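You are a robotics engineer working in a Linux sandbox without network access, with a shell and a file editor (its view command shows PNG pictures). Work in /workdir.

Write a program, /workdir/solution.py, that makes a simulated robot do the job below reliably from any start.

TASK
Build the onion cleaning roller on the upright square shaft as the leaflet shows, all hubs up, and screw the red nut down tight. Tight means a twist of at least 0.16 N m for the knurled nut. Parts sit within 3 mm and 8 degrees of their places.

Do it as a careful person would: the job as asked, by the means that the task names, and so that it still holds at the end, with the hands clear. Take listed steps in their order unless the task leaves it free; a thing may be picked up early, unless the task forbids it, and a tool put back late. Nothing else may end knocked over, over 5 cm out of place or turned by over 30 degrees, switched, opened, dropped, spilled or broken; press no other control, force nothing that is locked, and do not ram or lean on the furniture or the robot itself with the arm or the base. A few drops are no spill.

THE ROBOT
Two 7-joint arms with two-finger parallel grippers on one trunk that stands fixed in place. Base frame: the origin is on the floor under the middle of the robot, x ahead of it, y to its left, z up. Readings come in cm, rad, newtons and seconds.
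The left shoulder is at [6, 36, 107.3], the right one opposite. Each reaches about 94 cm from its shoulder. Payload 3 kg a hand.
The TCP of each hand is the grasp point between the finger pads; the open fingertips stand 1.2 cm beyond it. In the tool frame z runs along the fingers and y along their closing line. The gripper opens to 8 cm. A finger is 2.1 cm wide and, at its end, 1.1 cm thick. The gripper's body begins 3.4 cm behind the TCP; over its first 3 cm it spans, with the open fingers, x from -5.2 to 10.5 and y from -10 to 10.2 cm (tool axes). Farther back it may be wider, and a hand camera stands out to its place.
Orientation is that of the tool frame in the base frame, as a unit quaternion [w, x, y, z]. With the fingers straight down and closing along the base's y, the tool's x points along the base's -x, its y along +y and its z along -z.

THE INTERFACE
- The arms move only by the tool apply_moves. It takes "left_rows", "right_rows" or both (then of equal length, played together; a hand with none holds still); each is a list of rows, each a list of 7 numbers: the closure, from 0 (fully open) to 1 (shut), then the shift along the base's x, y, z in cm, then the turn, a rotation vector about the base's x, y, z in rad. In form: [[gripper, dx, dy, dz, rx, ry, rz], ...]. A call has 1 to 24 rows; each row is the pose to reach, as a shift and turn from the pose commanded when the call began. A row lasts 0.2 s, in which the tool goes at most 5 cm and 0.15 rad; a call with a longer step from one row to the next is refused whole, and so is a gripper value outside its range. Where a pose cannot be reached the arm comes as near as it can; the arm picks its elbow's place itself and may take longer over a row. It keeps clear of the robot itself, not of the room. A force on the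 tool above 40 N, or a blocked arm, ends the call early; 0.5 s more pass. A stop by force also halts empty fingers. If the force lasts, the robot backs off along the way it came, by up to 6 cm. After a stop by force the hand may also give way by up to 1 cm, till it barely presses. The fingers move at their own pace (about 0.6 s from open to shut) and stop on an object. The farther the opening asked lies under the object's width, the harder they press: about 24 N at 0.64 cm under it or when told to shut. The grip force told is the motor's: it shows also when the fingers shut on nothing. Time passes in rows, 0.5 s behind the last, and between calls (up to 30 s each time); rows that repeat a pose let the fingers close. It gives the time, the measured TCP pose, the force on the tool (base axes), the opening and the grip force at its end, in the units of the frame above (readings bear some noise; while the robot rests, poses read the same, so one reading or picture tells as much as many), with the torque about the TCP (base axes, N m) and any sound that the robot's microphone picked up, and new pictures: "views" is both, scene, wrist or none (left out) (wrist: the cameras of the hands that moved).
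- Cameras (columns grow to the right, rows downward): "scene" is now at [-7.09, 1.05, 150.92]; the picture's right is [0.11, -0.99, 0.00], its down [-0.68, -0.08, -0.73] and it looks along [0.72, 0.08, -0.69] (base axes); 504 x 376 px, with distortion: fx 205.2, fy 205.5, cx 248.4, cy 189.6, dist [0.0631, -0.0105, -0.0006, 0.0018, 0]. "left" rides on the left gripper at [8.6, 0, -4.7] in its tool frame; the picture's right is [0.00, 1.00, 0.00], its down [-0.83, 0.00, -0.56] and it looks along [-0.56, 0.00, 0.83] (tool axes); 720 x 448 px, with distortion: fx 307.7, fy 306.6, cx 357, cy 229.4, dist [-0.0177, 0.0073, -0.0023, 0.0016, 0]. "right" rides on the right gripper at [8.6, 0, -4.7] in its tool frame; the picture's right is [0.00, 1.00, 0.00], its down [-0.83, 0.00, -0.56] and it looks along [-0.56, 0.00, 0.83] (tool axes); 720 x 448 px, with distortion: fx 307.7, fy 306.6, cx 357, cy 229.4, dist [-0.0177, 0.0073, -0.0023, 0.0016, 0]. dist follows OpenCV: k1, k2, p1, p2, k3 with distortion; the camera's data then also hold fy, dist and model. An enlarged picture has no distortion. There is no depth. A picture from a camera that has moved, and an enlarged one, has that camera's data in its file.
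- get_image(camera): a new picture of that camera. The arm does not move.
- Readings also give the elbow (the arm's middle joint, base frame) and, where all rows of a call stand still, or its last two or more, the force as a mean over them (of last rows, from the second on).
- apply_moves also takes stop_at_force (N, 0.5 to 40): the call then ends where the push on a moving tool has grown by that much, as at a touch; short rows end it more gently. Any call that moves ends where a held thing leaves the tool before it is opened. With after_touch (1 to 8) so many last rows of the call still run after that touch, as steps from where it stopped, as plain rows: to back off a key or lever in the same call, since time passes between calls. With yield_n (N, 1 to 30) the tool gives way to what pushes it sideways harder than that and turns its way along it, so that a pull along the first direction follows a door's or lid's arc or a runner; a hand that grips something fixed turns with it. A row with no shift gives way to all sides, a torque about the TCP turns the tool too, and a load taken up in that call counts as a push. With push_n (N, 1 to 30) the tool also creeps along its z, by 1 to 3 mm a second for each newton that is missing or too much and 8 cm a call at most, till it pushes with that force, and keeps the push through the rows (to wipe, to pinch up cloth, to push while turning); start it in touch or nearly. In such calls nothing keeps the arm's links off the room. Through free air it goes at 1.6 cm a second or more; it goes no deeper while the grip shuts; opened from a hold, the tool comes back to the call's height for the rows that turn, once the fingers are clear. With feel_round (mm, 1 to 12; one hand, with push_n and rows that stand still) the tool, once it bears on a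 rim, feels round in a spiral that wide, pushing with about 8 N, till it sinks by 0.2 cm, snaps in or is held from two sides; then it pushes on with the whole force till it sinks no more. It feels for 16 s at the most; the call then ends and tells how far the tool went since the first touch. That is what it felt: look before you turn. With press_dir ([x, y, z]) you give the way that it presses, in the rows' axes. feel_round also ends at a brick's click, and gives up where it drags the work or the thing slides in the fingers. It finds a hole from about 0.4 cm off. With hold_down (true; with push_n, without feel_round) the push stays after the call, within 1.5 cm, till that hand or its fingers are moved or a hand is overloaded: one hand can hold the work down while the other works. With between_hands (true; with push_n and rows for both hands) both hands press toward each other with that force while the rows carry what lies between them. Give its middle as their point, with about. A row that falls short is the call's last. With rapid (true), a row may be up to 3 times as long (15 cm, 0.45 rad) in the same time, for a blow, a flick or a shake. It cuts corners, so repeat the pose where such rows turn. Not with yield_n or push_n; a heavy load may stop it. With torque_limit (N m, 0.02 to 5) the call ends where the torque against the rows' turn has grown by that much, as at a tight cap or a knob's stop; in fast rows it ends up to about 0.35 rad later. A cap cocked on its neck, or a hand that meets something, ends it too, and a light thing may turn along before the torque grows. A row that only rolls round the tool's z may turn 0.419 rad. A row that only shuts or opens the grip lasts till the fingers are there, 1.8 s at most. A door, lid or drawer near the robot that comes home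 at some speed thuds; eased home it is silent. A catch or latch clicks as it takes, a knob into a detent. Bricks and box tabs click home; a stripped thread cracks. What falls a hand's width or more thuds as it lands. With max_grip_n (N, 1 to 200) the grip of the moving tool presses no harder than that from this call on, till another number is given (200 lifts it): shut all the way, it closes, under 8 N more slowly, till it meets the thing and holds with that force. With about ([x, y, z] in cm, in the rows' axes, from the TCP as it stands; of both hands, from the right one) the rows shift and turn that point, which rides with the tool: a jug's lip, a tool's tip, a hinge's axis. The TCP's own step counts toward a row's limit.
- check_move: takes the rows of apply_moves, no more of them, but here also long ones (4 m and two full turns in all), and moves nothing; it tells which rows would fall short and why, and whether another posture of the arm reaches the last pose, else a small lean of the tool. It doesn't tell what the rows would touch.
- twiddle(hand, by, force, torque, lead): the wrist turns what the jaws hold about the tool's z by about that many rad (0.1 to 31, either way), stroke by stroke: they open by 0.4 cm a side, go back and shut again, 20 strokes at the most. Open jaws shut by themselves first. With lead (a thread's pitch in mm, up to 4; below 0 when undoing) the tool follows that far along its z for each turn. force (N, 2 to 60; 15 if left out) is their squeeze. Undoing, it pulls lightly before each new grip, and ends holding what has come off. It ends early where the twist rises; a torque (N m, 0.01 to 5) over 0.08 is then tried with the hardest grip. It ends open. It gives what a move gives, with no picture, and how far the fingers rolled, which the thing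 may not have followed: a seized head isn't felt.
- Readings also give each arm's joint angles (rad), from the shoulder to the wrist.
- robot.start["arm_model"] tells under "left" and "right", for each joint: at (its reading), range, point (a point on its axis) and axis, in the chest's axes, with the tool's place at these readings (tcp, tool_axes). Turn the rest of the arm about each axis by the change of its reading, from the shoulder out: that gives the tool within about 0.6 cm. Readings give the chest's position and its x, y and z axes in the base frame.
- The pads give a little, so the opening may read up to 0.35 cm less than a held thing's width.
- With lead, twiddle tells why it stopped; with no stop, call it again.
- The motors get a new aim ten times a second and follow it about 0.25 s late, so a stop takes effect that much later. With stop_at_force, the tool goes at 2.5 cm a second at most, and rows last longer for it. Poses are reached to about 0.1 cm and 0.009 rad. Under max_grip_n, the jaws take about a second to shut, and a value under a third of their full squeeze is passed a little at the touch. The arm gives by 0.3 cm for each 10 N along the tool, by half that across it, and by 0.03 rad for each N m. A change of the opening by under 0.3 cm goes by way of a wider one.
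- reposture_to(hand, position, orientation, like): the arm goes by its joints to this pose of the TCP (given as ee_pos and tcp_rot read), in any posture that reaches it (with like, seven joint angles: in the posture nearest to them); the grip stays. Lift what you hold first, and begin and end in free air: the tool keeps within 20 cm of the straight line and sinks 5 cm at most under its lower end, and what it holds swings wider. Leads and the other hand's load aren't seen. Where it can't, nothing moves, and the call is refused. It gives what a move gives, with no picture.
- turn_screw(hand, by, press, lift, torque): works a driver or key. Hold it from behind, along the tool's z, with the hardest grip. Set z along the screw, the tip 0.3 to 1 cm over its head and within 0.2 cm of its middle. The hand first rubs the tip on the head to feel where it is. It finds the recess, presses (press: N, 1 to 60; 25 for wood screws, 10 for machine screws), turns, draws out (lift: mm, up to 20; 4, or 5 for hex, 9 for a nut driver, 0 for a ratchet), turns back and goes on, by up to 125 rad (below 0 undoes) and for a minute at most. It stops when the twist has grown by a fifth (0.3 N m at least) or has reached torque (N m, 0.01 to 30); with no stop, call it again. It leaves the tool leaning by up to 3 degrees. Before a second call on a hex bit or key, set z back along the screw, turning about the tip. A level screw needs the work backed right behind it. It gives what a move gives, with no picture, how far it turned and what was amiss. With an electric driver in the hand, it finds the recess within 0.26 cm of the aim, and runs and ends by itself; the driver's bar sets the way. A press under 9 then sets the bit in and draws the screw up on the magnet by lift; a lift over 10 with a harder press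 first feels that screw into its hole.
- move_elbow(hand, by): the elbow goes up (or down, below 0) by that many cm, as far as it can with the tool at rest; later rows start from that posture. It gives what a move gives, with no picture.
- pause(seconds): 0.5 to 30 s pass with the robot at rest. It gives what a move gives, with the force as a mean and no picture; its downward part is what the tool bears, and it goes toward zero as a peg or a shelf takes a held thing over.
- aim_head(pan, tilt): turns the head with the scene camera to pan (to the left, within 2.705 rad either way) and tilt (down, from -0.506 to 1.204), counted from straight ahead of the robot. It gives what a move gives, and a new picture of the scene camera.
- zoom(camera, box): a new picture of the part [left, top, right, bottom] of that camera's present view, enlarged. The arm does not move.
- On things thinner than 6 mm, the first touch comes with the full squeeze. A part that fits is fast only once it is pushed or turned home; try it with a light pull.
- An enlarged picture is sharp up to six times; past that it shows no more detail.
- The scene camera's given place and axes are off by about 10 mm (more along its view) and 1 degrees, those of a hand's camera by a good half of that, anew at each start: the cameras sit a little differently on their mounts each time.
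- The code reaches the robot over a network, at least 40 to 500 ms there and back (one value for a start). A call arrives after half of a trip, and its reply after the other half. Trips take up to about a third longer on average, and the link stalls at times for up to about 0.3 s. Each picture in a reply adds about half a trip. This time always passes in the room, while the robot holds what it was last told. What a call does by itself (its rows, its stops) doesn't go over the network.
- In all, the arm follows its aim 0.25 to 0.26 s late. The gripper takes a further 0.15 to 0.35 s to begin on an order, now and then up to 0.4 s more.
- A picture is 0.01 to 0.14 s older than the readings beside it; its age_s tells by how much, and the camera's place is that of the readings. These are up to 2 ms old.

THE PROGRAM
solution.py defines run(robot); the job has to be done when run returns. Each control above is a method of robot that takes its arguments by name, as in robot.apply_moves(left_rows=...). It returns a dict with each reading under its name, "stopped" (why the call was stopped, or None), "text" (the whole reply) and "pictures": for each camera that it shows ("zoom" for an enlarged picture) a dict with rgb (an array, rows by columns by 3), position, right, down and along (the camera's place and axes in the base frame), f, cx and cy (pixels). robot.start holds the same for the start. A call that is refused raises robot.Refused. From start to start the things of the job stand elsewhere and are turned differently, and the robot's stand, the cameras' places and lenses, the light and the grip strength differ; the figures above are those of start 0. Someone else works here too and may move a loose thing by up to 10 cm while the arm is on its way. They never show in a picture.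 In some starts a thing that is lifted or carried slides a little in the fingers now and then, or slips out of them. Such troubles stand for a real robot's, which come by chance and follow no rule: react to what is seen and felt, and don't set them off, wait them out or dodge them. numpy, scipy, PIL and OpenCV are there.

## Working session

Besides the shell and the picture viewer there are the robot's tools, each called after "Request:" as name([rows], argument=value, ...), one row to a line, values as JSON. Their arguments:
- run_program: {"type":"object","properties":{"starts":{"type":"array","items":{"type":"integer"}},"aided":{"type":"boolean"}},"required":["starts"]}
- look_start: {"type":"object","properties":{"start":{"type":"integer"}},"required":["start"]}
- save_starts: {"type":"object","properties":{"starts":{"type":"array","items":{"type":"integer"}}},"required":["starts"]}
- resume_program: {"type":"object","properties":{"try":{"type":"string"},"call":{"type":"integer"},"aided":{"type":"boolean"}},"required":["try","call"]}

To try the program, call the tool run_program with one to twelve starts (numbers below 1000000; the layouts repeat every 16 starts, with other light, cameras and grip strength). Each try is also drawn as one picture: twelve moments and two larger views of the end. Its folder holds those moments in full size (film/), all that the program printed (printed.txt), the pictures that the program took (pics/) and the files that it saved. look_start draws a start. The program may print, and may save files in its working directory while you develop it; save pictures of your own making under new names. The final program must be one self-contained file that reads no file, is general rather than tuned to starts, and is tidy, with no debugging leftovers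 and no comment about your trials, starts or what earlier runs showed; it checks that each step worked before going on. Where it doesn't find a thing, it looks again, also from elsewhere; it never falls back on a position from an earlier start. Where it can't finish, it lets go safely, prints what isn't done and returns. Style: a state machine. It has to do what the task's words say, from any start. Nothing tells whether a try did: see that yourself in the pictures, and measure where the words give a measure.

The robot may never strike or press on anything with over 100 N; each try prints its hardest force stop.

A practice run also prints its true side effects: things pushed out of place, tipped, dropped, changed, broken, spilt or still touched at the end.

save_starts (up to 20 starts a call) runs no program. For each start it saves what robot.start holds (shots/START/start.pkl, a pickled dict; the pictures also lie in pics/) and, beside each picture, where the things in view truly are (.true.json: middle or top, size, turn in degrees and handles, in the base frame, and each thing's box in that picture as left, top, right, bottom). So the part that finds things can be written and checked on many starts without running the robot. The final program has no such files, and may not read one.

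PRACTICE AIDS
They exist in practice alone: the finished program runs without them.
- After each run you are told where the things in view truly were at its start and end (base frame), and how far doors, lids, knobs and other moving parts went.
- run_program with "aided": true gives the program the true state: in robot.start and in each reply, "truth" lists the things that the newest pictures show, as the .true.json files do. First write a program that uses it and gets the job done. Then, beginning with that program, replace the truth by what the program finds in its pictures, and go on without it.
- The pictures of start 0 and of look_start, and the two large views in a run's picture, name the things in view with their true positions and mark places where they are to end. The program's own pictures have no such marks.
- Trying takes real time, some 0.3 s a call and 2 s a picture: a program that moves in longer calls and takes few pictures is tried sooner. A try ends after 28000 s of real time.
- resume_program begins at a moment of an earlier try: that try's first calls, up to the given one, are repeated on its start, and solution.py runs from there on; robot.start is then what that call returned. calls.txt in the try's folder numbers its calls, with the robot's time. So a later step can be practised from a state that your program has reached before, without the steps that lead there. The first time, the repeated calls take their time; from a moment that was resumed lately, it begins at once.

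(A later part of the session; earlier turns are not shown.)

```bash
cd /workdir && sed -n 620,1130p solution.py
```

```text
        return self.axes[:, 0]

    @property
    def middle(self):
        return self.foot + 8 * self.back

    def inward(self, point, by):
        """A point moved toward the table's middle."""
        offset = self.middle - point
        return point + offset * by / max(np.linalg.norm(offset), by)

    def on_shaft(self, height):
        return self.foot + UP * height

    def floor_under(self, place):
        """The point under a place: on the base plate, or else on the table."""
        on_plate = np.abs((place - self.foot) @ turn_z(self.yaw))[:2].max() < PLATE_HALF - 0.2
        return np.r_[place[:2], self.table + PLATE_TOP * on_plate]

    def board_frame(self):
        origin = board_points(self.board, 0.0, 0.0)
        across, up = (board_points(self.board, *unit) - origin for unit in np.eye(2))
        return origin + up * BOARD_LENGTH / 2, np.c_[across, up, np.cross(across, up)]

    def fixture_distance(self, points):
        """Distance from points to the shaft and what is on it."""
        return np.minimum(post_distance(points, self.foot, 1.0, STUD_TOP),
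                          post_distance(points, self.foot, self.stack_radius, self.stack))

    def board_distance(self, points):
        """Distance from points to the leaflet, and to the wall taken to stand close behind it."""
        middle, axes = self.board_frame()
        half = np.array([BOARD_WIDTH / 2, BOARD_LENGTH / 2, 0.3])
        behind = (points - self.board[:3]) @ self.back
        return np.minimum(box_distance((points - middle) @ axes + [0, 0, 0.3], half), 23 - behind)

    def clutter_distance(self, points, but=None):
        """Distance from points to the base plate and the loose parts."""
        distance = box_distance((points - self.foot) @ turn_z(self.yaw),
                                np.array([PLATE_HALF, PLATE_HALF, SCREW_TOP]))
        for part in self.parts:
            if part is not but:
                distance = np.minimum(distance, post_distance(points, part.place, part.kind.radius,
                                                              part.kind.height))
        return distance

    def room_round(self, places, part):
        """The room to spare round the part, were it to lie at these places."""
        points = np.c_[places[:, :2], np.full(len(places), self.table + 0.5)]
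        return np.minimum(self.clutter_distance(points, part), self.board_distance(points)) - part.kind.radius

    def can_slide(self, part, shift):
        """Whether a shift takes the part to a free place, by no tighter way and no nearer an edge."""
        places = part.place + np.outer((0, 0.3, 0.65, 1), shift)
        spans = np.abs((places - self.middle) @ self.axes)[:, :2] + part.kind.radius
        spare = self.room_round(places, part) - 0.5
        return (spare[-1] > 0 and spare.min() > min(spare[0] - 0.01, 0)
                and np.all(spans <= np.maximum(spans[0], WORK_AREA)))

    def hidden(self, eye, points):
        """Which points near the table lie on the base plate, or behind the leaflet or the stack."""
        covered = np.abs((points - self.foot) @ turn_z(self.yaw))[..., :2].max(-1) < 2.5
        middle, axes = self.board_frame()
        start, end = (eye - middle) @ axes, (points - middle) @ axes
        share = start[2] / np.where(start[2] == end[..., 2], 1e-9, start[2] - end[..., 2])
        crossing = start[:2] + share[..., None] * (end[..., :2] - start[:2])
        covered |= ((share > 0) & (share < 1.03)
                    & np.all(np.abs(crossing) < [BOARD_WIDTH / 2, BOARD_LENGTH / 2 + 0.5], -1))
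        for height in np.arange(SEAT, min(STUD_TOP + 0.5, eye[2] - self.table - 1), 0.7):
            share = (self.table + height - eye[2]) / (points[..., 2:] - eye[2])
            crossing = eye + share * (points - eye) - self.foot
            radius = self.stack_radius + 0.3 if height < self.stack else 1.0
            covered |= np.hypot(crossing[..., 0], crossing[..., 1]) < radius
        return covered


# Balls (x, y, z, radius) that cover the hand, in the tool frame.
HAND_BALLS = np.array(
    [(x, y, z, 3) for x in (-2.4, 2.4) for y in np.linspace(-7.1, 7.1, 6) for z in (-6.4, -9)]
    + [(0, y, z, r) for side in (-1, 1) for y, z, r in ((8.8 * side, -4.8, 1.4), (8 * side, -7.6, 3),
                                                        (6 * side, -12.5, 3.2))]
    + [(8.8, 0, -6.2, 2.1), (6.3, 0, -7.2, 1.2), (0, 0, -13, 5), (0, 0, -19.7, 5.6), (0, 0, -23.7, 6)], float)
# Balls (along the wrist's axis, along the forearm, radius) that cover the forearm, from the wrist.
FOREARM_BALLS = np.array([(0, 0, 6), (4, 0, 6), (9.2, 0, 6.6), (9.5, -5, 4.8), (9, -8, 4.8),
                          (8.5, -11, 4.8), (8, -14, 5), (5, -18, 5.6), (0, -22, 6.3), (0, -28, 6.3)], float)


def finger_balls(opening):
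    """Balls that cover both fingers."""
    one = [(x, 0.55, z, 0.55) for x in (-0.6, 0, 0.6) for z in (0.65, -0.2)]
    one += [(0, 1.0, -1.3, 1.2), (0, 1.5, -2.6, 1.4)]
    return np.array([(x, side * (y + opening / 2), z, r) for x, y, z, r in one for side in (-1, 1)])


def part_balls(kind, place, axes):
    """Balls that cover a part with this pose."""
    angles = np.arange(8) * np.pi / 4
    ring = np.c_[np.cos(angles), np.sin(angles), 0 * angles] * (kind.radius - 0.9)
    return np.c_[place + (ring + UP * kind.height / 2) @ axes.T, np.full(8, 1.0)]


class Arm:
    """One arm's kinematics, for many postures at a time."""

    def __init__(self, start, hand):
        model = start["arm_model"][hand]
        chest, origin = np.array(start["chest axes"]).T, np.array(start["chest position"])
        self.inward = 1.0 if hand == "right" else -1.0
        self.zero, self.limits = np.array(model["at"]), np.array(model["range"])
        self.points = np.array(model["point"]) @ chest.T + origin
        self.axes = np.array(model["axis"]) @ chest.T
        self.axes /= np.linalg.norm(self.axes, axis=1, keepdims=True)
        self.tcp = chest @ model["tcp"] + origin
        self.tool = Rotation.from_matrix(chest @ np.array(model["tool_axes"]).T).as_matrix()
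        self.shoulder = self.points[1]

    def forward(self, joints):
        """The TCP, the tool's axes, and each joint's point and axis."""
        turns = turn(self.axes * (joints - self.zero)[..., None])
        rotation, shift = np.tile(np.eye(3), (len(joints), 1, 1)), np.zeros((len(joints), 3))
        points, axes = [], []
        for index, (point, axis) in enumerate(zip(self.points, self.axes)):
            points.append(rotation @ point + shift)
            axes.append(rotation @ axis)
            rotation = rotation @ turns[:, index]
            shift = points[-1] - rotation @ point
        return rotation @ self.tcp + shift, rotation @ self.tool, np.stack(points, 1), np.stack(axes, 1)

    def toward(self, joints, poses):
        """The least joint motion toward poses, as the arm itself moves."""
        tcp, tool, points, axes = self.forward(joints)
        jacobian = np.concatenate([np.cross(axes, tcp[:, None] - points) / 100, axes], -1)
        error = np.c_[(poses[:, :3] - tcp) / 100,
                      rotation_vector(tool_axes(poses) @ np.swapaxes(tool, 1, 2))]
        normal = np.swapaxes(jacobian, 1, 2) @ jacobian + 1e-5 * np.eye(6)
        change = (jacobian @ np.linalg.solve(normal, error[..., None]))[..., 0]
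        return joints + change / np.maximum(np.abs(change).max(1, keepdims=True) / 0.4, 1)

    def balls(self, joints, in_hand):
        """Centres and radii of the balls that cover the arm; in_hand come first."""
        tcp, tool, points, axes = self.forward(joints)
        hand = np.r_[in_hand, HAND_BALLS]
        forearm = points[:, 4] - points[:, 3]
        along = axes[:, 4] * np.sign(np.sum(axes[:, 4] * forearm, -1, keepdims=True))
        centres = [tcp[:, None] + hand[:, :3] @ np.swapaxes(tool, 1, 2),
                   points[:, 4, None] + FOREARM_BALLS[:, :1] * self.inward * axes[:, 5, None]
                   + FOREARM_BALLS[:, 1:2] * along[:, None],
                   points[:, 3, None] + np.array([[-6], [0], [6]]) * axes[:, 3, None]]
        return np.concatenate(centres, 1), np.r_[hand[:, 3], FOREARM_BALLS[:, 2], 6.5, 6.5, 6.5]

    def slack(self, joints, poses):
        """How far the postures are from the joints' ends and from a stretched arm, in rad."""
        tcp = self.forward(joints)[0]
        ends = np.minimum(joints - self.limits[:, 0], self.limits[:, 1] - joints).min(1)
        reached = np.linalg.norm(tcp - poses[:, :3], axis=1) < 0.8
        return np.where(reached, np.minimum(ends - 0.12, joints[:, 3] - 0.62), -1.0)


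# ----------------------------------------------------------------------------- planning

TRAVEL = STUD_TOP + 5.5     # the TCP's height over the table when it crosses the shaft
HOVER = 7.0                 # how far the hand stands off a part while it looks at it
FINGER_GAP = 0.7            # between each open finger and the part
LEANS = (0.0, 0.15, 0.3, 0.45, 0.6, 0.75)
ROLL = 0.72                 # the roll with which a fingertip reaches round a corner
ROOMY_DRAGS = ((0, 1.4), (ROLL, 1.4), (ROLL, 0.1), (0, 0.1))    # each as (roll, gap to the leaflet)
TIGHT_DRAGS = ((ROLL, -0.6), (0, -0.6), (0, -1.5), (0, -2.2))
RIM_LEAN = 0.85             # the lean at which a hub-down part is taken up
TIP_LEAN, TIP_HEIGHT = -1.15, 8.5       # the lean and the TCP's height at which it is let go


def leg(start, end, stride, swing):
    """Evenly spaced poses from start, left out, to end, with steps of at most stride and swing."""
    change = end - start
    yaw, roll, lean = np.moveaxis(np.abs(change[..., 3:]), -1, 0)
    steps = max(np.linalg.norm(change[..., :3], axis=-1).max() / stride,
                np.hypot(yaw + lean, roll).max() / swing, 1)
    return [start + change * share for share in np.linspace(0, 1, int(np.ceil(steps)) + 1)[1:]]


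def backed_off(poses, by):
    """Poses drawn back along the tool's own axis."""
    shift = tool_axes(poses)[..., 2] * by
    return poses - np.concatenate([shift, 0 * shift], -1)


def aloft(poses, height):
    """Poses lifted straight up to a height, where they lie under it."""
    lifted = np.array(poses, float)
    lifted[..., 2] = np.maximum(lifted[..., 2], height)
    return lifted


def grip_poses(part, yaws, leans):
    """Poses that hold a part by the fingertips, with their lowest corners just over its shoulder."""
    tools, across = part.tilt @ leaning(yaws, leans), -0.9 * leans
    height = 0.2 + (FINGER_HALF - np.abs(across)) * np.abs(np.sin(leans))
    points = part.place + np.outer(height + (0 if part.hub_down else part.kind.shoulder), part.tilt[:, 2])
    tip = np.c_[across, 0 * across, FINGERTIP + 0 * across]
    return pose_of(points - np.einsum("nij,nj->ni", tools, tip), tools, yaws)


def rim_poses(part, yaws):
    """Poses that hold a hub-down part by its rim: a flange across its middle, a star by two arms."""
    x, y = part.axes[:2, :2] @ STAR_ARM[4]
    yaws = yaws - wrap(yaws - np.arctan2(y, x), np.pi / 4)
    poses = grip_poses(part, yaws, np.full(len(yaws), RIM_LEAN))
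    poses[:, :2] += np.c_[np.cos(yaws), np.sin(yaws)] * (2.6 if part.kind in STARS else -0.3)
    return poses


def as_held(part, pose):
    """The part's place and upright axes in the tool frame, once the fingers have squared it up."""
    tool = tool_axes(pose)
    axes = tool.T @ (part.tilt if part.axes is None or part.hub_down else part.axes)
    return (part.place - pose[:3]) @ tool * [1, 0, 1], turn([axes[1, 2] / axes[2, 2], 0, 0]) @ axes


def drag_points(part, direction):
    """Where a fingertip may draw a part along: in its bore, or on a star's two foremost arms."""
    points = [part.tilt[:, 2] * (part.kind.height - 0.4)]
    if part.kind in STARS and not part.hub_down:
        arms = turn_z(np.arange(8) * np.pi / 4) @ [2.95, -2.0, part.kind.shoulder - 0.2] @ part.axes.T
        points.extend(arms[np.argsort(arms @ direction)[-2:]])
    return part.place + points


def touch_poses(point, yaws, roll, leans, sides):
    """Poses that set the edge of one open finger on a point; a roll dips that finger."""
    tools = tool_axes(np.c_[np.zeros((len(yaws), 3)), yaws, -roll * sides, leans])
    tip = np.c_[0.15 - FINGER_HALF + 0 * sides, sides * (OPENING / 2 + 0.55 * (1 + roll)),
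                FINGERTIP + 0 * sides]
    return pose_of(point - np.einsum("nij,nj->ni", tools, tip), tools, yaws)


def viewpoints(points, yaws, tilts, aims, heights):
    """Poses whose camera, at heights over the points, sees them along aims in its own frame."""
    tools = turn(tilts) @ turn_z(yaws) @ DOWN
    rays = np.einsum("nij,nj->ni", tools @ CAMERA_AXES, aims)
    places = points + rays * (heights / np.minimum(rays[:, 2], -0.1))[:, None] - tools @ CAMERA_PLACE
    return pose_of(places, tools, yaws)


def information(poses, points):
    """What seeing the points from each pose tells of the camera's mount and of their own place."""
    tools = tool_axes(poses)
    axes = tools @ CAMERA_AXES
    local = (points - (poses[:, :3] + tools @ CAMERA_PLACE)[:, None]) @ axes
    square = np.sum(local ** 2, -1)[..., None, None]
    across = (np.eye(3) - local[..., None] * local[..., None, :] / square) / np.sqrt(square)
    slopes = np.concatenate([across, np.cross(across, local[..., None, :]) / 10,
                             across @ np.swapaxes(axes, 1, 2)[:, None]], -1)
    return np.einsum("npij,npik->njk", slopes, slopes) / 3e-4 ** 2


def combinations(*choices):
    return tuple(grid.ravel() for grid in np.meshgrid(*choices))


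class Rehearsal:
    """Plays many ways of one arm in thought, and drops those that are tight or out of reach."""

    def __init__(self, hand, room, idle, costs, board_gap):
        self.arm, self.room, self.idle, self.board_gap = hand.arm, room, idle, board_gap
        self.costs = np.array(costs, float)
        self.alive = np.arange(len(self.costs))
        self.joints = np.tile(hand.joints, (len(self.costs), 1))
        self.ways = [np.tile(hand.pose, (len(self.costs), 1))]
        self.least = np.full(len(self.costs), 1.5)
        self.floors = None

    def clearance(self, joints, in_hand, part, on_shaft):
        """The room to spare round each of the arm's balls; part is the one that it may touch."""
        centres, radii = self.arm.balls(joints, in_hand)
        room, bulk = self.room, np.arange(len(radii)) >= len(in_hand)
        height = centres[..., 2] - room.table
        spare = np.where(bulk, height - 0.6, np.inf)
        spare = np.minimum(spare, room.board_distance(centres) - self.board_gap)
        spare = np.minimum(spare, np.linalg.norm(centres - self.idle, axis=-1) - 17)
        if not on_shaft:
            spare = np.minimum(spare, room.fixture_distance(centres) - 0.5)
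        low = height - radii < 4
        spare[low] = np.minimum(spare[low], room.clutter_distance(centres[low], part) - 0.25)
        return spare - radii

    def margins(self, joints, poses, *what):
        return np.c_[self.clearance(joints, *what), 6 * self.arm.slack(joints, poses)]

    def go(self, poses, in_hand, part=None, on_shaft=False):
        """Adds a straight leg to each way; no way may get tighter than the arm stands now."""
        start, end = self.ways[-1], np.broadcast_to(poses, self.ways[-1].shape)
        self.ways.append(end)
        if not len(self.alive) or np.abs(end - start).max() < 1e-6:
            return self
        what = in_hand, part, on_shaft
        if self.floors is None:
            self.floors = np.minimum(self.margins(self.joints[:1], start[:1], *what) - 0.1, 0)
        for step in leg(start, end, 3.5, 0.25):
            before, target = self.joints[self.alive], step[self.alive]
            joints = self.arm.toward(self.arm.toward(before, target), target)
            margins = self.margins(joints, target, *what)
            self.joints[self.alive] = joints
            self.costs[self.alive] += 0.15 * np.linalg.norm(joints - before, axis=1)
            self.least[self.alive] = np.minimum(self.least[self.alive], margins.min(1))
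            self.alive = self.alive[np.all(margins > self.floors, 1)]
            if not len(self.alive):
                break
        return self

    def travel(self, poses, in_hand, part=None):
        """Adds a way to poses: straight where they are near, else over the shaft's height."""
        start, height = self.ways[-1], self.room.table + TRAVEL
        near = (apart(poses, start) < 5)[:, None]
        self.go(np.where(near, start, aloft(start, height)), in_hand, part)
        self.go(np.where(near, start, aloft(poses, height)), in_hand, part)
        return self.go(poses, in_hand, part)

    def ranked(self):
        """The ways that are left, the cheapest first, each as its waypoints and its last posture."""
        for index in self.alive[np.argsort((self.costs - self.least)[self.alive])]:
            yield [poses[index] for poses in self.ways[1:]], self.joints[index]

    def best(self):
        """The waypoints of the cheapest way, or None."""
        return next((way for way, _ in self.ranked()), None)


# ----------------------------------------------------------------------------- one hand

class Hand:
    """Moves one hand and takes its pictures."""

    def __init__(self, robot, name):
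        self.robot, self.name = robot, name
        self.arm = Arm(robot.start, name)
        self.mount = np.zeros(6)
        self.shaft = None       # the shaft's foot and yaw as this hand's camera measured them
        self.closure = 0.0
        self.pose = np.zeros(6)     # as commanded
        self.read(robot.start)
        self.reset()

    def read(self, reply):
        w, x, y, z = reply[f"{self.name}_tcp_rot"]
        axes = Rotation.from_quat([x, y, z, w]).as_matrix()
        self.measured = pose_of(reply[f"{self.name}_ee_pos"], axes, self.pose[3])
        self.joints = np.array(reply[f"{self.name}_joint angles"], float)
        self.opening = reply[f"{self.name}_gripper_width"]
        self.stopped = reply.get("stopped") or ""

    def reset(self):
        """Takes the measured pose for the commanded one."""
        self.pose, self.readings = self.measured, 1

    def imagined(self, pose, joints):
        """This hand as it would stand at a pose, in a posture near the given one."""
        hand = copy(self)
        for _ in range(3):
            joints = self.arm.toward(joints[None], pose[None])[0]
        hand.pose, hand.joints = pose, joints
        return hand

    def yaws(self, step):
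        """Yaws that span the range of the wrist's last joint."""
        sense = np.sign(self.arm.forward(self.joints[None])[3][0, 6, 2])
        middle = round(sense * (self.arm.limits[6].mean() - self.joints[6]) / step)
        return self.pose[3] + step * (middle + np.arange(-round(3.6 / step), round(3.6 / step) + 1))

    def play(self, poses, **options):
        """Plays poses as rows; tells whether the last one was reached."""
        poses, start = np.array(poses), self.pose
        turns = rotation_vector(tool_axes(poses) @ tool_axes(start).T)
        rows = np.c_[np.full(len(poses), self.closure), poses[:, :3] - start[:3], turns]
        reply = self.robot.apply_moves(**{f"{self.name}_rows": rows.tolist()}, **options)
        self.pose = poses[-1]
        self.read(reply)
        reached = not self.stopped and apart(self.measured, self.pose) < 0.8
        if reached:     # the mean of the arm's small errors corrects what is taken to be commanded
            self.readings = min(self.readings + 1, 8)
            self.pose = self.pose + (self.measured - self.pose) / self.readings
        else:
            self.reset()
        if "row's line" in self.stopped:
            line = poses[-1] - start
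            self.pose = start + line * ((self.measured - start)[:3] @ line[:3]) / (line[:3] @ line[:3])
        return reached

    def follow(self, waypoints, stride=4.0, **options):
        """Goes through the waypoints in straight legs; tells whether it got to the last one."""
        left = [pose for pose, before in zip(waypoints, [self.pose, *waypoints])
                if apart(pose, before) > 0.05]
        while left:
            poses = []
            while left and len(poses) < 20:
                steps = leg(poses[-1] if poses else self.pose, left[0], stride, 0.135)
                if len(poses) + len(steps) <= 20:
                    steps.append(left.pop(0))
                poses = (poses + steps)[:20]
            poses += poses[-1:] * (0 if left or options else 2)     # lets the arm come to rest
            if not self.play(poses, **options):
                return False
        return True

    def unwind(self):
        """Brings the elbow back over the arm, with the tool staying where it is."""
        x, y, z, w = Rotation.from_matrix(tool_axes(self.pose)).as_quat()
        with suppress(self.robot.Refused):
            self.read(self.robot.reposture_to(hand=self.name, position=self.pose[:3].tolist(),
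                                              orientation=[w, x, y, z], like=PLAIN_POSTURE))
            self.reset()

    def aim_fingers(self, opening):
        """Sets the opening for the moves that follow."""
        self.closure = float(np.clip(1 - opening / OPENING, 0, 1))

    def set_fingers(self, opening):
        self.aim_fingers(opening)
        return self.play([self.pose])

    def look(self):
        return View(self.robot.get_image(camera=self.name)["pictures"][self.name], self.mount)

    def look_close(self, point, span):
        """An enlarged picture that shows span cm, top to bottom, round a point."""
        lens = self.robot.start["pictures"][self.name]
        size = np.array(np.shape(lens["rgb"])[1::-1])
        local = ((point - self.measured[:3]) @ tool_axes(self.measured) - CAMERA_PLACE) @ CAMERA_AXES
        local = (local - self.mount[:3]) @ turn(self.mount[3:])
        half = np.clip(span / 2 * lens["f"] / local[2], 38, size[1] / 2 - 2) * np.array([1.6, 1])
        middle = np.clip(local[:2] / local[2] * lens["f"] + [lens["cx"], lens["cy"]], half, size - half)
        box = np.r_[middle - half, middle + half].tolist()
        return View(self.robot.zoom(camera=self.name, box=box)["pictures"]["zoom"], self.mount)


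# ----------------------------------------------------------------------------- the job

class State(Enum):
    FIND_SHAFT = auto()
    SURVEY = auto()
    APPROACH = auto()
    DRAG = auto()
    TURN_OVER = auto()
    GRIP = auto()
    CARRY = auto()
    SET_DOWN = auto()
    THREAD = auto()
    SET_NUT = auto()
    TIGHTEN = auto()
    CHECK = auto()
    DONE = auto()


# How often a state may be entered during one step of the leaflet; eight times if not listed.
TRIES = {State.FIND_SHAFT: 5, State.APPROACH: 48, State.DRAG: 36, State.GRIP: 12, State.CARRY: 24,
         State.CHECK: 16}


class Stuck(Exception):
    """The job cannot go on."""


class Job:
    """The state machine; each state is the method of its name and returns the next state."""

    def __init__(self, robot):
        self.robot = robot
        self.hands = [Hand(robot, name) for name in HANDS]
        self.hand = None            # the working hand
        self.room = None
        self.views = []             # the pictures in which the shaft is sought
        self.step = 0
        self.tries = Counter()
        self.part = None            # the part that is being fetched
        self.to_drag = []           # the drags that may bring it within reach
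        self.strokes = []           # the poses at which this step's drags have begun
        self.contact = None         # the pose that grips it
        self.tipping = None         # the way on from there, if it is to be turned over
        self.missed = []            # the poses at which this step's grips have failed
        self.taken_from = None      # the part and the pose at which it left the table
        self.held = None            # its place and axes in the tool frame, while it is held
        self.over_shaft = None      # the pose that holds it over the shaft
        self.fitted = False         # whether it was felt to go on the shaft
        self.unseen = False         # whether the last look did not show it there
        self.nut_height = None

    def run(self, state=State.FIND_SHAFT):
        while state is not State.DONE:
            self.tries[state] += 1
            if self.tries[state] > TRIES.get(state, 8):
                raise Stuck(f"{state.name.lower()} did not succeed")
            state = getattr(self, state.name.lower())()

    def give_up(self):
        """Puts down what is held and takes the hand away."""
        if self.held is not None:
            self.set_down()
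        if self.hand is not None:
            self.rest(self.hand)

    @property
    def kind(self):
        return STEPS[self.step]

    @property
    def seat(self):
        """The height at which this step's part belongs."""
        return SEAT + sum(kind.height for kind in STEPS[:self.step])

    @property
    def opening(self):
        return 2 * (self.kind.grip_radius + FINGER_GAP)
```

```bash
cd /workdir && sed -n 1130,1680p solution.py
```

```text
        return 2 * (self.kind.grip_radius + FINGER_GAP)

    # ------------------------------------------------------------------ moving about

    def other(self, hand):
        return self.hands[1 - HANDS.index(hand.name)]

    def by_distance(self, point):
        return sorted(self.hands, key=lambda hand: np.linalg.norm(hand.arm.shoulder - point))

    def rest_pose(self, hand):
        return np.r_[hand.arm.shoulder[:2] + [38, 0], self.room.table + TRAVEL + 12, 0, 0, 0]

    def rest(self, hand):
        """Takes a hand out of the way; on the way there, its elbow is brought in."""
        if self.is_resting(hand):
            return
        pose = self.rest_pose(hand)
        pose[3] = min(hand.yaws(0.1), key=lambda yaw: abs(wrap(yaw)))
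        hand.follow([aloft(hand.pose, self.room.table + TRAVEL), pose + np.r_[11, 0, 0, 0, 0, 0]])
        if abs(hand.joints[2]) > 0.2:
            hand.unwind()
        hand.follow([pose])

    def is_resting(self, hand):
        return np.linalg.norm((hand.pose - self.rest_pose(hand))[:3]) < 2

    def rehearse(self, hand, costs, board_gap=0.8):
        idle = self.rest_pose(self.other(hand))[:3] + 10 * UP
        return Rehearsal(hand, self.room, idle, costs, board_gap)

    def reach(self, poses, costs):
        """Takes the empty hand to the best of these poses; tells whether it got there."""
        way = self.rehearse(self.hand, costs).travel(poses, finger_balls(OPENING)).best()
        return way is not None and self.hand.follow(way)

    def use(self, hand):
        """Makes this the working hand, with the other at rest and its camera calibrated."""
        if hand is not self.hand:
            self.rest(self.other(hand))
            self.hand = hand
        if hand.shaft is None:
            self.calibrate_camera()
        self.room.foot, self.room.yaw = hand.shaft

    # ------------------------------------------------------------------ looking

    def calibrate_camera(self):
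        """Looks at the base plate's screws from the poses that tell most about the camera's mount."""
        hand, room, sightings = self.hand, self.room, []
        random, count = np.random.default_rng(0), 600
        middle, known = room.on_shaft(SCREW_TOP), np.eye(9)
        hand.aim_fingers(OPENING)
        for _ in range(30):
            bold = min(len(sightings) + 2, 4) / 4
            poses = viewpoints(middle, random.choice(hand.yaws(0.1), count),
                               random.uniform(-0.55, 0.55, (count, 3)) * [bold, bold, 0],
                               random.uniform((-0.6, -0.45, 1), (0.6, 0.1, 1), (count, 3)),
                               random.uniform(30, 46, count))
            eyes = poses[:, :3] + tool_axes(poses) @ CAMERA_PLACE - middle
            poses = poses[(poses[:, 2] > room.table + TRAVEL + 4 * (len(sightings) < 3))
                          & (np.hypot(eyes[:, 0], eyes[:, 1]) < 0.6 * bold * eyes[:, 2])]
            screws = middle + CORNERS * SCREW_HALF
            doubt = np.trace(np.linalg.inv(known + information(poses, screws)), axis1=1, axis2=2)
            if not self.reach(poses, 8 * np.log(doubt)):
                continue
            view = hand.look_close(middle, 20 if len(sightings) < 3 else 18)
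            found = find_screws(view, middle)
            if len(found) < 3:
                continue
            sightings = sightings[-7:] + [(view, found)]
            mount, centre, yaw, misfit = calibrate(sightings, middle)
            if np.any(np.abs(mount) > MOUNT_PLAY):      # something else was taken for a screw
                sightings.clear()
                continue
            hand.mount, middle = mount, centre
            known = known + information(hand.measured[None], screws)[0]
            if len(sightings) >= 6 and misfit < 0.5:
                hand.shaft = middle - UP * SCREW_TOP, yaw
                return
        raise Stuck(f"the {hand.name} camera could not measure the shaft's base plate")

    def look_down_at(self, point, height):
        """A picture of the table round a point, from as straight above as the arm allows."""
        hand = self.hand
        hand.aim_fingers(OPENING)
        yaws, leans, aims = combinations(hand.yaws(0.3), (0.0, 0.3, 0.6), (-0.35, 0.0))
        poses = viewpoints(point, yaws, turn_z(yaws)[:, :, 1] * leans[:, None],
                           np.c_[0 * aims, aims, 1 + 0 * aims], height)
        self.reach(poses, 4 * np.abs(leans - aims - 0.6) - aims)
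        return hand.look()

    def relist(self, part, view):
        """Lists anew what a near picture shows round a part; gives the part if it is still there."""
        room = self.room
        seen = find_parts(view, room, part.place, 9, self.hand.opening)
        room.parts = distinct(seen, [other for other in room.parts if other is not part])
        return next((other for other in seen
                     if other.kind is part.kind and np.linalg.norm(other.place - part.place) < 2.2), None)

    def inspect(self, part, view):
        """The part as measured in a near picture, or None where it has gone."""
        room, found = self.room, self.relist(part, view)
        measured = found or Part(part.kind, part.place)
        if measure_loose(view, room, measured, view.fingers(self.hand.opening)) and found is None:
            room.parts = distinct([measured], room.parts)   # a sheen has hidden its colour
            return measured
        return found

    def measure_held(self):
        """Measures where the part sits in the fingers; it may have slid down or swung."""
        hand, kind, (place, axes) = self.hand, self.kind, self.held
        view = hand.look_close(hand.measured[:3] + tool_axes(hand.measured) @ (place + axes[:, 2]), 8)
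        tcp, tool = view.tool()
        pose = tcp + tool @ place - 0.25 * UP, tool @ axes
        for spread in ((0.6, 0.1, 0.7, 0.01, 0.2, 0.3), (0.9, 0.1, 0.9, 0.01, 0.6, 0.5)):
            place, axes, score = fit_part(view, kind, *pose, spread, tool, view.fingers(hand.opening))
            if score > 0.35:
                break
        self.held = (place - tcp) @ tool, tool.T @ axes

    def find_on_shaft(self):
        """The part as it is seen in its seat or on top of the shaft, or None."""
        hand, room, kind = self.hand, self.room, self.kind
        view = hand.look_close(room.on_shaft(self.seat + kind.height), 12)
        hidden = view.fingers(hand.opening)
        place, axes, _ = fit_part(view, kind, room.on_shaft(self.seat + 0.2), turn_z(room.yaw),
                                  (0.06, 0.06, 0.9, 0, 0, 0.03), hidden=hidden)
        seated = colour_share(view, room, kind, place) > (0.35 if self.fitted else 0.6)
        if seated and (self.fitted or self.seat > SQUARE_TOP - 2):
            return Part(kind, place, axes=axes)
        view = hand.look_close(room.on_shaft(STUD_TOP), 12)
        hidden = view.fingers(hand.opening)
        top, turned, score = fit_part(view, kind, room.on_shaft(SQUARE_TOP - 0.2), np.eye(3),
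                                      (0.6, 0.6, 1.4, 0.55, 0.55, np.pi / 4), hidden=hidden)
        if score > 0.42 and colour_share(view, room, kind, top) > 0.4:
            return Part(kind, top, axes=turned)
        return Part(kind, place, axes=axes) if seated else None

    # ------------------------------------------------------------------ choosing ways

    def choose(self, parts):
        """The first of these parts that a hand can grip, as (part, hand, way), or None."""
        for part in parts:
            for hand in self.by_distance(part.place):
                way = self.plan_turning(hand, part) if part.hub_down else self.plan_grip(hand, part)
                if way is not None:
                    return part, hand, way
        return None

    def plan_grip(self, hand, part, on_shaft=False):
        """A way to a grip on the part from which the hand can go on to thread it, or None."""
        yaws, leans = combinations(hand.yaws(0.15), LEANS)
        poses, fingers = grip_poses(part, yaws, leans), finger_balls(self.opening)
        costs = 3 * leans + sum(20 * (apart(poses, missed) < 4) for missed in self.missed)
        rehearsal = self.rehearse(hand, costs).travel(backed_off(poses, HOVER), fingers)
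        rehearsal.go(poses, fingers, part, on_shaft)
        for way, joints in islice(rehearsal.ranked(), 10):
            if on_shaft or self.can_thread(hand, joints, way[-1], part):
                return way
        return None

    def can_thread(self, hand, joints, contact, part):
        """Whether the hand, having gripped the part at contact, can take it to the shaft."""
        lifted = hand.imagined(backed_off(contact, HOVER / 2), joints)
        square = part.kind.square and part.axes is not None
        return self.plan_placing(lifted, as_held(part, contact), square=square, part=part) is not None

    def plan_turning(self, hand, part):
        """A way that grips a hub-down part by its rim and holds it, tipped, over a free spot; or None."""
        room, grips = self.room, rim_poses(part, hand.yaws(np.pi / 4))
        deep, wide = combinations((-10, -5, 0, 5, 10), np.arange(-25, 26, 5))
        spots = room.middle + np.c_[deep, wide, 0 * deep] @ room.axes.T
        merits = self.ease(part, spots) + 3 * np.minimum(room.room_round(spots, part), 5)
        grip, spot, yaws = combinations(np.arange(len(grips)), np.argsort(-merits)[:8], hand.yaws(0.45))
        in_hand = np.r_[finger_balls(OPENING), part_balls(part.kind, *as_held(part, grips[0]))]
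        hover = backed_off(grips[grip], HOVER)
        ends = np.c_[spots[spot] + UP * TIP_HEIGHT, yaws, 0 * yaws, np.full(len(yaws), TIP_LEAN)]
        rehearsal = self.rehearse(hand, -0.3 * merits[spot]).travel(hover, in_hand, part)
        rehearsal.go(grips[grip], in_hand, part).go(hover, in_hand, part)
        return rehearsal.travel(ends, in_hand, part).best()

    def ease(self, part, places):
        """How good these places are for a part: near an arm, and clear of what hems it in."""
        room = self.room
        reach = np.min([np.linalg.norm(places - hand.arm.shoulder, axis=1) for hand in self.hands], 0)
        ease = (np.minimum((room.board[:3] - places) @ room.back, 12)
                + np.minimum(np.linalg.norm(places - room.foot, axis=1), 20) - np.maximum(reach - 84, 0))
        if part.kind is not self.kind:      # it only lies in the way
            ease += np.minimum(np.linalg.norm(places - self.part.place, axis=1), 24)
        return ease

    def plan_drag(self, hand, part, roll, board_gap):
        """A way to draw a part to where it can be gripped, or else to an easier place; or None."""
        room, start, axes, next_best = self.room, part.place, part.axes, None
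        angles, distances = combinations(np.arange(24) * np.pi / 12, (8, 5, 3))
        shifts = turn_z(angles) @ room.back * distances[:, None]
        gains = self.ease(part, start + shifts) - self.ease(part, start[None])
        for gain, shift in sorted(zip(gains, shifts), key=lambda pair: -pair[0]):
            if not room.can_slide(part, shift):
                continue
            part.place, part.axes = np.r_[(start + shift)[:2], room.table], part.tilt.T @ axes
            frees = self.choose([part]) is not None if part.kind is self.kind else gain > 1
            part.place, part.axes = start, axes
            if frees or (gain > 1 and next_best is None):
                way = self.plan_stroke(hand, part, shift, roll, board_gap)
                if way is not None and frees:
                    return way
                next_best = next_best or way
        return next_best

    def plan_stroke(self, hand, part, shift, roll, board_gap):
        """A way that sets a fingertip on the part and draws it by this shift, or None."""
        fingers, points = finger_balls(OPENING), drag_points(part, shift)
        leans = np.linspace(0.15, 0.3, 4) if roll else np.linspace(0.2, 1.2, 11)    # keep the palm up
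        yaws, leans, sides = combinations(hand.yaws(0.1), leans, (-1, 1))
        poses = np.concatenate([touch_poses(point, yaws, roll, leans, sides) for point in points])
        for tried in self.strokes:
            poses = poses[apart(poses, tried) > 2]
        ends = poses + np.r_[shift, 0, 0, 0]
        rehearsal = self.rehearse(hand, poses[:, 5], board_gap).travel(raised(ends, 1.5), fingers, part)
        for pose in (raised(poses, 1.5), poses, ends):
            rehearsal.go(pose, fingers, part)
        return rehearsal.best()

    def list_drags(self, part):
        """Lists the drags that may free a part, each as (part, hand, roll, gap to the leaflet).

        The part itself comes first, then its nearest neighbours, then a tighter way to the part.
        """
        def distance(other):
            return np.linalg.norm(other.place - part.place)

        hands = [hand for hand in self.by_distance(part.place)
                 if np.linalg.norm(hand.arm.shoulder - part.place) < 99]
        near = sorted((other for other in self.room.parts if 0 < distance(other) < 20), key=distance)
        self.part = part
        self.to_drag = ([(part, hand, roll, gap) for roll, gap in ROOMY_DRAGS for hand in hands]
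                        + [(other, self.by_distance(other.place)[0], roll, 0.3)
                           for other in near[:2] for roll in (0, ROLL)]
                        + [(part, hand, roll, gap) for roll, gap in TIGHT_DRAGS for hand in hands])
        return State.DRAG if self.to_drag else State.SURVEY

    def miss(self, part, contact):
        """Notes a grip that did not work; tries another, then another posture, then another place."""
        self.missed.append(contact)
        if part not in self.room.parts:     # it hangs on the shaft
            return State.CHECK
        if len(self.missed) % 3 == 2:
            self.rest(self.hand)
        return State.APPROACH if len(self.missed) % 3 else self.list_drags(part)

    def plan_placing(self, hand, held, spot=None, square=False, part=None):
        """A way that holds the part upright over the shaft, or a spot on the table, and lowers it.

        With square, its bore is lined up with the shaft; part is given while it lies on the table.
        """
        (place, axes), on_shaft = held, spot is None
        target = self.room.on_shaft(STUD_TOP + 2) if on_shaft else spot + 3 * UP
        now = tool_axes(hand.pose) @ axes
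        first, count = (self.room.yaw, 4) if square else (np.arctan2(now[1, 0], now[0, 0]), 16)
        tools = turn_z(first + np.arange(count) * 2 * np.pi / count) @ axes.T
        poses = pose_of(target - tools @ place, tools, hand.pose[3])
        poses = np.concatenate([poses + [0, 0, 0, turns * 2 * np.pi, 0, 0] for turns in (-1, 0, 1)])
        poses = poses[np.abs(poses[:, 3] - hand.yaws(0.1).mean()) < 3.7]
        in_hand = np.r_[finger_balls(2 * self.kind.grip_radius), part_balls(self.kind, place, axes)]
        rehearsal = self.rehearse(hand, -2.0 * (apart(poses, hand.pose) < 3))
        rehearsal.travel(poses, in_hand, part)
        return rehearsal.go(raised(poses, -6.5 if on_shaft else -3), in_hand, None, on_shaft).best()

    # ------------------------------------------------------------------ holding

    def holds(self):
        return abs(self.hand.opening - 2 * self.kind.grip_radius + 0.13) < 0.3

    def let_go(self):
        self.hand.set_fingers(self.opening)
        self.held = None

    def held_height(self):
        """The height of the held part's underside over the table."""
        pose = self.hand.measured
        return pose[2] + tool_axes(pose)[2] @ self.held[0] - self.room.table

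    def lower_to(self, height, stride, force, give_way=False):
        """Lowers the held part, from where the hand was pushed to if it is to give way.

        Tells whether it got there untouched.
        """
        goal = raised(self.hand.pose, height - self.held_height())
        if give_way:
            goal[:2] = self.hand.measured[:2]
        return self.hand.follow([goal], stride, stop_at_force=force)

    # ------------------------------------------------------------------ the states

    def find_shaft(self):
        """Finds the base plate and the leaflet in the first pictures, or by looking round."""
        attempt = self.tries[State.FIND_SHAFT]
        if attempt == 1:
            pictures = list(self.robot.start["pictures"].values())
        else:
            pan = (0.0, 0.7, -0.7, 0.0)[attempt - 2]
            pictures = [self.robot.aim_head(pan=pan, tilt=0.8)["pictures"]["scene"]]
            for hand in self.hands:
                hand.follow([np.r_[hand.arm.shoulder[:2] + [42, 0], hand.pose[2], pan, 0, 0.1 * attempt]])
                pictures.append(hand.look().picture)
        self.views = self.views[-3:] + [View(picture) for picture in pictures]
        plate = find_plate(self.views)
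        board = None if plate is None else find_board(self.views, plate - UP * PLATE_TOP)
        if board is None:
            return State.FIND_SHAFT
        self.room = Room(plate - UP * PLATE_TOP, board)
        self.use(self.by_distance(plate)[0])
        return State.SURVEY

    def survey(self):
        """Lists the loose parts; each new survey looks from other places."""
        room, seen, views = self.room, [], []
        deep, wide = ((0, 21), (-10, 27), (10, 29))[(self.tries[State.SURVEY] - 1) % 3]
        spots = room.middle + deep * room.back + np.outer((-wide, 0, wide), np.cross(room.back, UP))
        for spot in sorted(spots, key=lambda spot: self.by_distance(spot)[0] is not self.hand):
            self.use(self.by_distance(spot)[0])
            views.append(self.look_down_at(spot, 42))
            seen += find_parts(views[-1], room, spot, 27, self.hand.opening)
        room.parts = distinct(seen)
        room.board = find_board(views, room.foot, room.board)
        return State.APPROACH

    def approach(self):
        """Chooses a part and a way to it, goes over it and measures it."""
        if abs(self.hand.joints[2]) > 0.8:      # the elbow has swung far out
            self.rest(self.hand)
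        parts = sorted((part for part in self.room.parts if part.kind is self.kind),
                       key=lambda part: np.linalg.norm(part.place - self.room.foot))
        if len(parts) < (1 if self.tries[State.SURVEY] else STEPS[self.step:].count(self.kind)):
            return State.SURVEY
        # The growing stack would shut the nearest part in, so the others wait till dragging fails.
        choice = self.choose(parts if self.tries[State.DRAG] > 3 else parts[:1])
        if choice is None:
            if self.is_resting(self.hand):
                return self.list_drags(parts[0])
            self.rest(self.hand)    # more may be in reach from there
            return State.APPROACH
        part, hand, way = choice
        calibrated = hand.shaft is not None
        self.use(hand)
        if not calibrated:      # the hand has moved since the way was planned
            return State.APPROACH
        hand.aim_fingers(OPENING if part.hub_down else self.opening)
        if not hand.follow(way[:3]):
            return self.miss(part, way[3])
        self.part = self.inspect(part, hand.look())
        if self.part is None or not self.part.lies_like(part):
            return State.APPROACH
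        self.contact, self.tipping = way[3] + np.r_[self.part.place - part.place, 0, 0, 0], way[4:]
        if part.hub_down:
            return State.TURN_OVER
        if self.can_thread(hand, hand.joints, self.contact, self.part):
            return State.GRIP
        return self.miss(self.part, self.contact)

    def drag(self):
        """Presses a fingertip on a part that is out of reach or in the way, and draws it along."""
        part, hand, roll, board_gap = self.to_drag.pop(0)
        self.use(hand)
        part = self.inspect(part, self.look_down_at(part.place, 34))
        if part is None:
            return State.APPROACH
        way = self.plan_drag(hand, part, roll, board_gap)
        if way is None:
            return State.DRAG if self.to_drag else State.SURVEY
        near, above, touch, end = way[2:]
        self.strokes.append(touch)
        if (hand.follow(way[:2]) and hand.follow([near], 0.5, stop_at_force=6)
                and hand.follow([above], 0.5, stop_at_force=6)):
            for _ in range(3):      # a first touch may be the hand's, and not the fingertip's
                if hand.follow([raised(touch, 0.3)], stride=0.2, stop_at_force=3):
                    break
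            rows = [hand.pose] * 8 + leg(hand.pose, hand.pose + end - touch, 0.55, 1)
            hand.play(rows, push_n=4, press_dir=[0, 0, -1])     # presses first, then draws
            hand.reset()
            part.place = np.r_[part.place[:2] + (hand.pose - touch)[:2], self.room.table]
        hand.follow([aloft(near, hand.pose[2]), way[1]], stride=2.0)
        self.inspect(part, self.look_down_at(part.place, 34))
        return State.APPROACH

    def turn_over(self):
        """Grips a hub-down part by its rim, tips it past upright and lets it fall on its flat side."""
        hand, part = self.hand, self.part
        if (hand.follow([self.contact], stride=0.4, stop_at_force=6) and hand.set_fingers(0)
                and hand.opening > 5 and hand.follow(self.tipping[:-1], stride=2.5)):
            hand.follow(self.tipping[-1:], stride=0.5, stop_at_force=6)
            part.place, part.axes = np.r_[hand.pose[:2], self.room.table], None
        hand.set_fingers(OPENING)
        hand.follow([raised(hand.pose, HOVER)], stride=1.0, stop_at_force=8)
        self.relist(part, self.look_down_at(part.place, 34))
        return State.APPROACH

    def grip(self):
        hand, part = self.hand, self.part
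        down = (hand.follow([backed_off(self.contact, 2.4)])
                and hand.follow([self.contact], stride=0.4, stop_at_force=6))
        if not (down and hand.set_fingers(0) and self.holds()):
            self.let_go()
            hand.follow([backed_off(self.contact, HOVER)])
            return self.miss(part, self.contact)
        self.held = as_held(part, hand.measured)
        if part in self.room.parts:     # else it hangs on the shaft, and has to go straight up
            self.room.parts.remove(part)
            self.taken_from = part, self.contact
            hand.follow([backed_off(self.contact, HOVER / 2)])
        else:
            hand.follow([raised(self.contact, HOVER)], stride=1.0)
        return State.CARRY

    def carry(self):
        """Takes the part over the shaft and lines it up, as it is seen to sit in the fingers."""
        hand = self.hand
        if not self.holds():
            self.let_go()
            return State.CHECK
        way = self.plan_placing(hand, self.held, square=self.kind.square)
        if way is None:
            return State.SET_DOWN
        if hand.follow(way[:-1]) and self.holds():
            self.measure_held()
            way = self.plan_placing(hand, self.held, square=self.kind.square)
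            if way is not None and apart(way[-2], hand.pose) < 0.9:
                self.over_shaft = way[-2]
                return State.SET_NUT if self.kind is NUT else State.THREAD
        return State.CARRY

    def set_down(self):
        """Puts the part back where it was taken from, to be gripped anew."""
        hand, height, (part, contact) = self.hand, self.room.table + TRAVEL, self.taken_from
        way = (self.plan_placing(hand, self.held, part.place)
               or [aloft(hand.pose, height), aloft(contact, height), raised(contact, 3), contact])
        hand.follow(way[:2])
        hand.follow([way[2]], stride=0.5, stop_at_force=8)
        hand.follow([way[3]], stride=0.3, stop_at_force=4)
        self.let_go()
        hand.follow([raised(hand.pose, 3), way[1]])
        part.axes = None
        self.room.parts.append(part)
        return self.list_drags(part) if contact[5] > 0.2 else self.miss(part, contact)

    def thread(self):
        """Lowers the part on the shaft as far as the hand's palm allows, and lets it slide home."""
        hand, (place, axes) = self.hand, self.held
        palm = (PALM + place[2] - 0.6) / -axes[2, 2]
        release = max(self.seat + 0.1, STUD_TOP - palm, SQUARE_TOP - self.kind.height - 1.2)
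        deep_enough = max(release + 0.3, SQUARE_TOP - 0.9)
        if hand.follow([raised(self.over_shaft, -1.0)]) and self.lower_to(SQUARE_TOP + 0.8, 0.5, 6):
            for touches in range(4):    # at each touch the shaft's taper draws the hand to the middle
                if (self.lower_to(release, 0.25, 8, touches > 0) or self.held_height() < deep_enough
                        or not self.holds()):
                    break
        if self.holds() and self.held_height() > deep_enough:
            hand.follow([self.over_shaft], stride=1.0)
            return State.CARRY
        self.fitted = self.holds()
        self.let_go()
        return State.CHECK

    def set_nut(self):
        """Sets the nut on the stud and feels that the stud is in its bore."""
        hand, on_stud = self.hand, STUD_TOP - 0.45
        if hand.follow([raised(self.over_shaft, -1.0)]):
            self.lower_to(self.seat, 0.12, 3)
        if self.holds() and on_stud < self.held_height() < STUD_TOP + 0.5:
            hand.play([hand.pose] * 5, push_n=6, press_dir=[0, 0, -1], feel_round=4)
            hand.reset()
            if "sank and bears" in hand.stopped:    # this is surer than the height as it was seen
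                on_stud = STUD_TOP - 0.15
        if not self.holds():
            return State.CARRY
        if self.held_height() > on_stud:
            hand.follow([self.over_shaft], stride=1.0)
            return State.CARRY
        self.nut_height, self.held = min(self.held_height(), STUD_TOP - 0.7), None
        return State.TIGHTEN

    def tighten(self):
        """Turns the nut down, stroke by stroke, till the twist rises to what is asked."""
        hand, room = self.hand, self.room
        upright = np.r_[room.on_shaft(self.nut_height + 1.65), hand.pose[3], 0, 0]
        askew = np.abs((upright - hand.pose) * [1, 1, 0.3, 5, 5, 5]).max() > 0.2
        if askew or hand.opening > self.opening - 0.5:
            self.let_go()
            hand.follow([aloft(hand.pose, upright[2] + 2), raised(upright, 2)])
            hand.follow([upright], stride=0.4, stop_at_force=6)
        for _ in range(5):
            hand.read(self.robot.twiddle(hand=hand.name, by=31, force=SQUEEZE, torque=TWIST,
                                         lead=THREAD_PITCH_MM))
            hand.reset()
            if hand.stopped:
                break
        self.fitted = "torque asked for" in hand.stopped
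        self.let_go()
        return State.CHECK

    def check(self):
        """Looks whether the part lies in its seat; only then does the next step begin."""
        hand, room, kind = self.hand, self.room, self.kind
        height = room.table + TRAVEL + 1
        hand.follow([aloft(hand.pose, height)])
        if apart(hand.pose, np.r_[room.foot[:2], height, hand.pose[3], 0, 0]) > 3 or self.unseen:
            yaws = hand.yaws(0.3)
            self.reach(np.array([np.r_[room.foot[:2], height, yaw, 0, 0] for yaw in yaws]),
                       3 * np.abs(np.abs(yaws - hand.pose[3]) - 1.2 * self.unseen))
        part = self.find_on_shaft()
        self.unseen = part is None and (self.fitted or not self.unseen)
        if part is None:
            return State.CHECK if self.unseen else State.SURVEY
        above = part.place[2] - room.table - self.seat
        if kind is NUT and not (self.fitted and above < 0.4):
            self.nut_height = self.seat + above
            return State.TIGHTEN
        if above > 0.7:
            way = self.plan_grip(hand, part, on_shaft=True)
            hand.aim_fingers(self.opening)
            if way is None or not hand.follow(way[:3]):
                return State.CHECK
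            self.part, self.contact, self.fitted = part, way[3], False
            return State.GRIP
        self.step, self.fitted, self.missed, self.strokes = self.step + 1, False, [], []
        self.tries.clear()
        room.stack, room.stack_radius = self.seat, max(room.stack_radius, kind.radius)
        if self.step < len(STEPS):
            return State.APPROACH
        self.rest(hand)
        return State.DONE


def run(robot):
    job = Job(robot)
    try:
        job.run()
    except (Stuck, robot.Refused) as reason:
        print(f"Not done: {reason}. Still to fit: {', '.join(kind.name for kind in STEPS[job.step:])}.")
        with suppress(robot.Refused):
            job.give_up()
```

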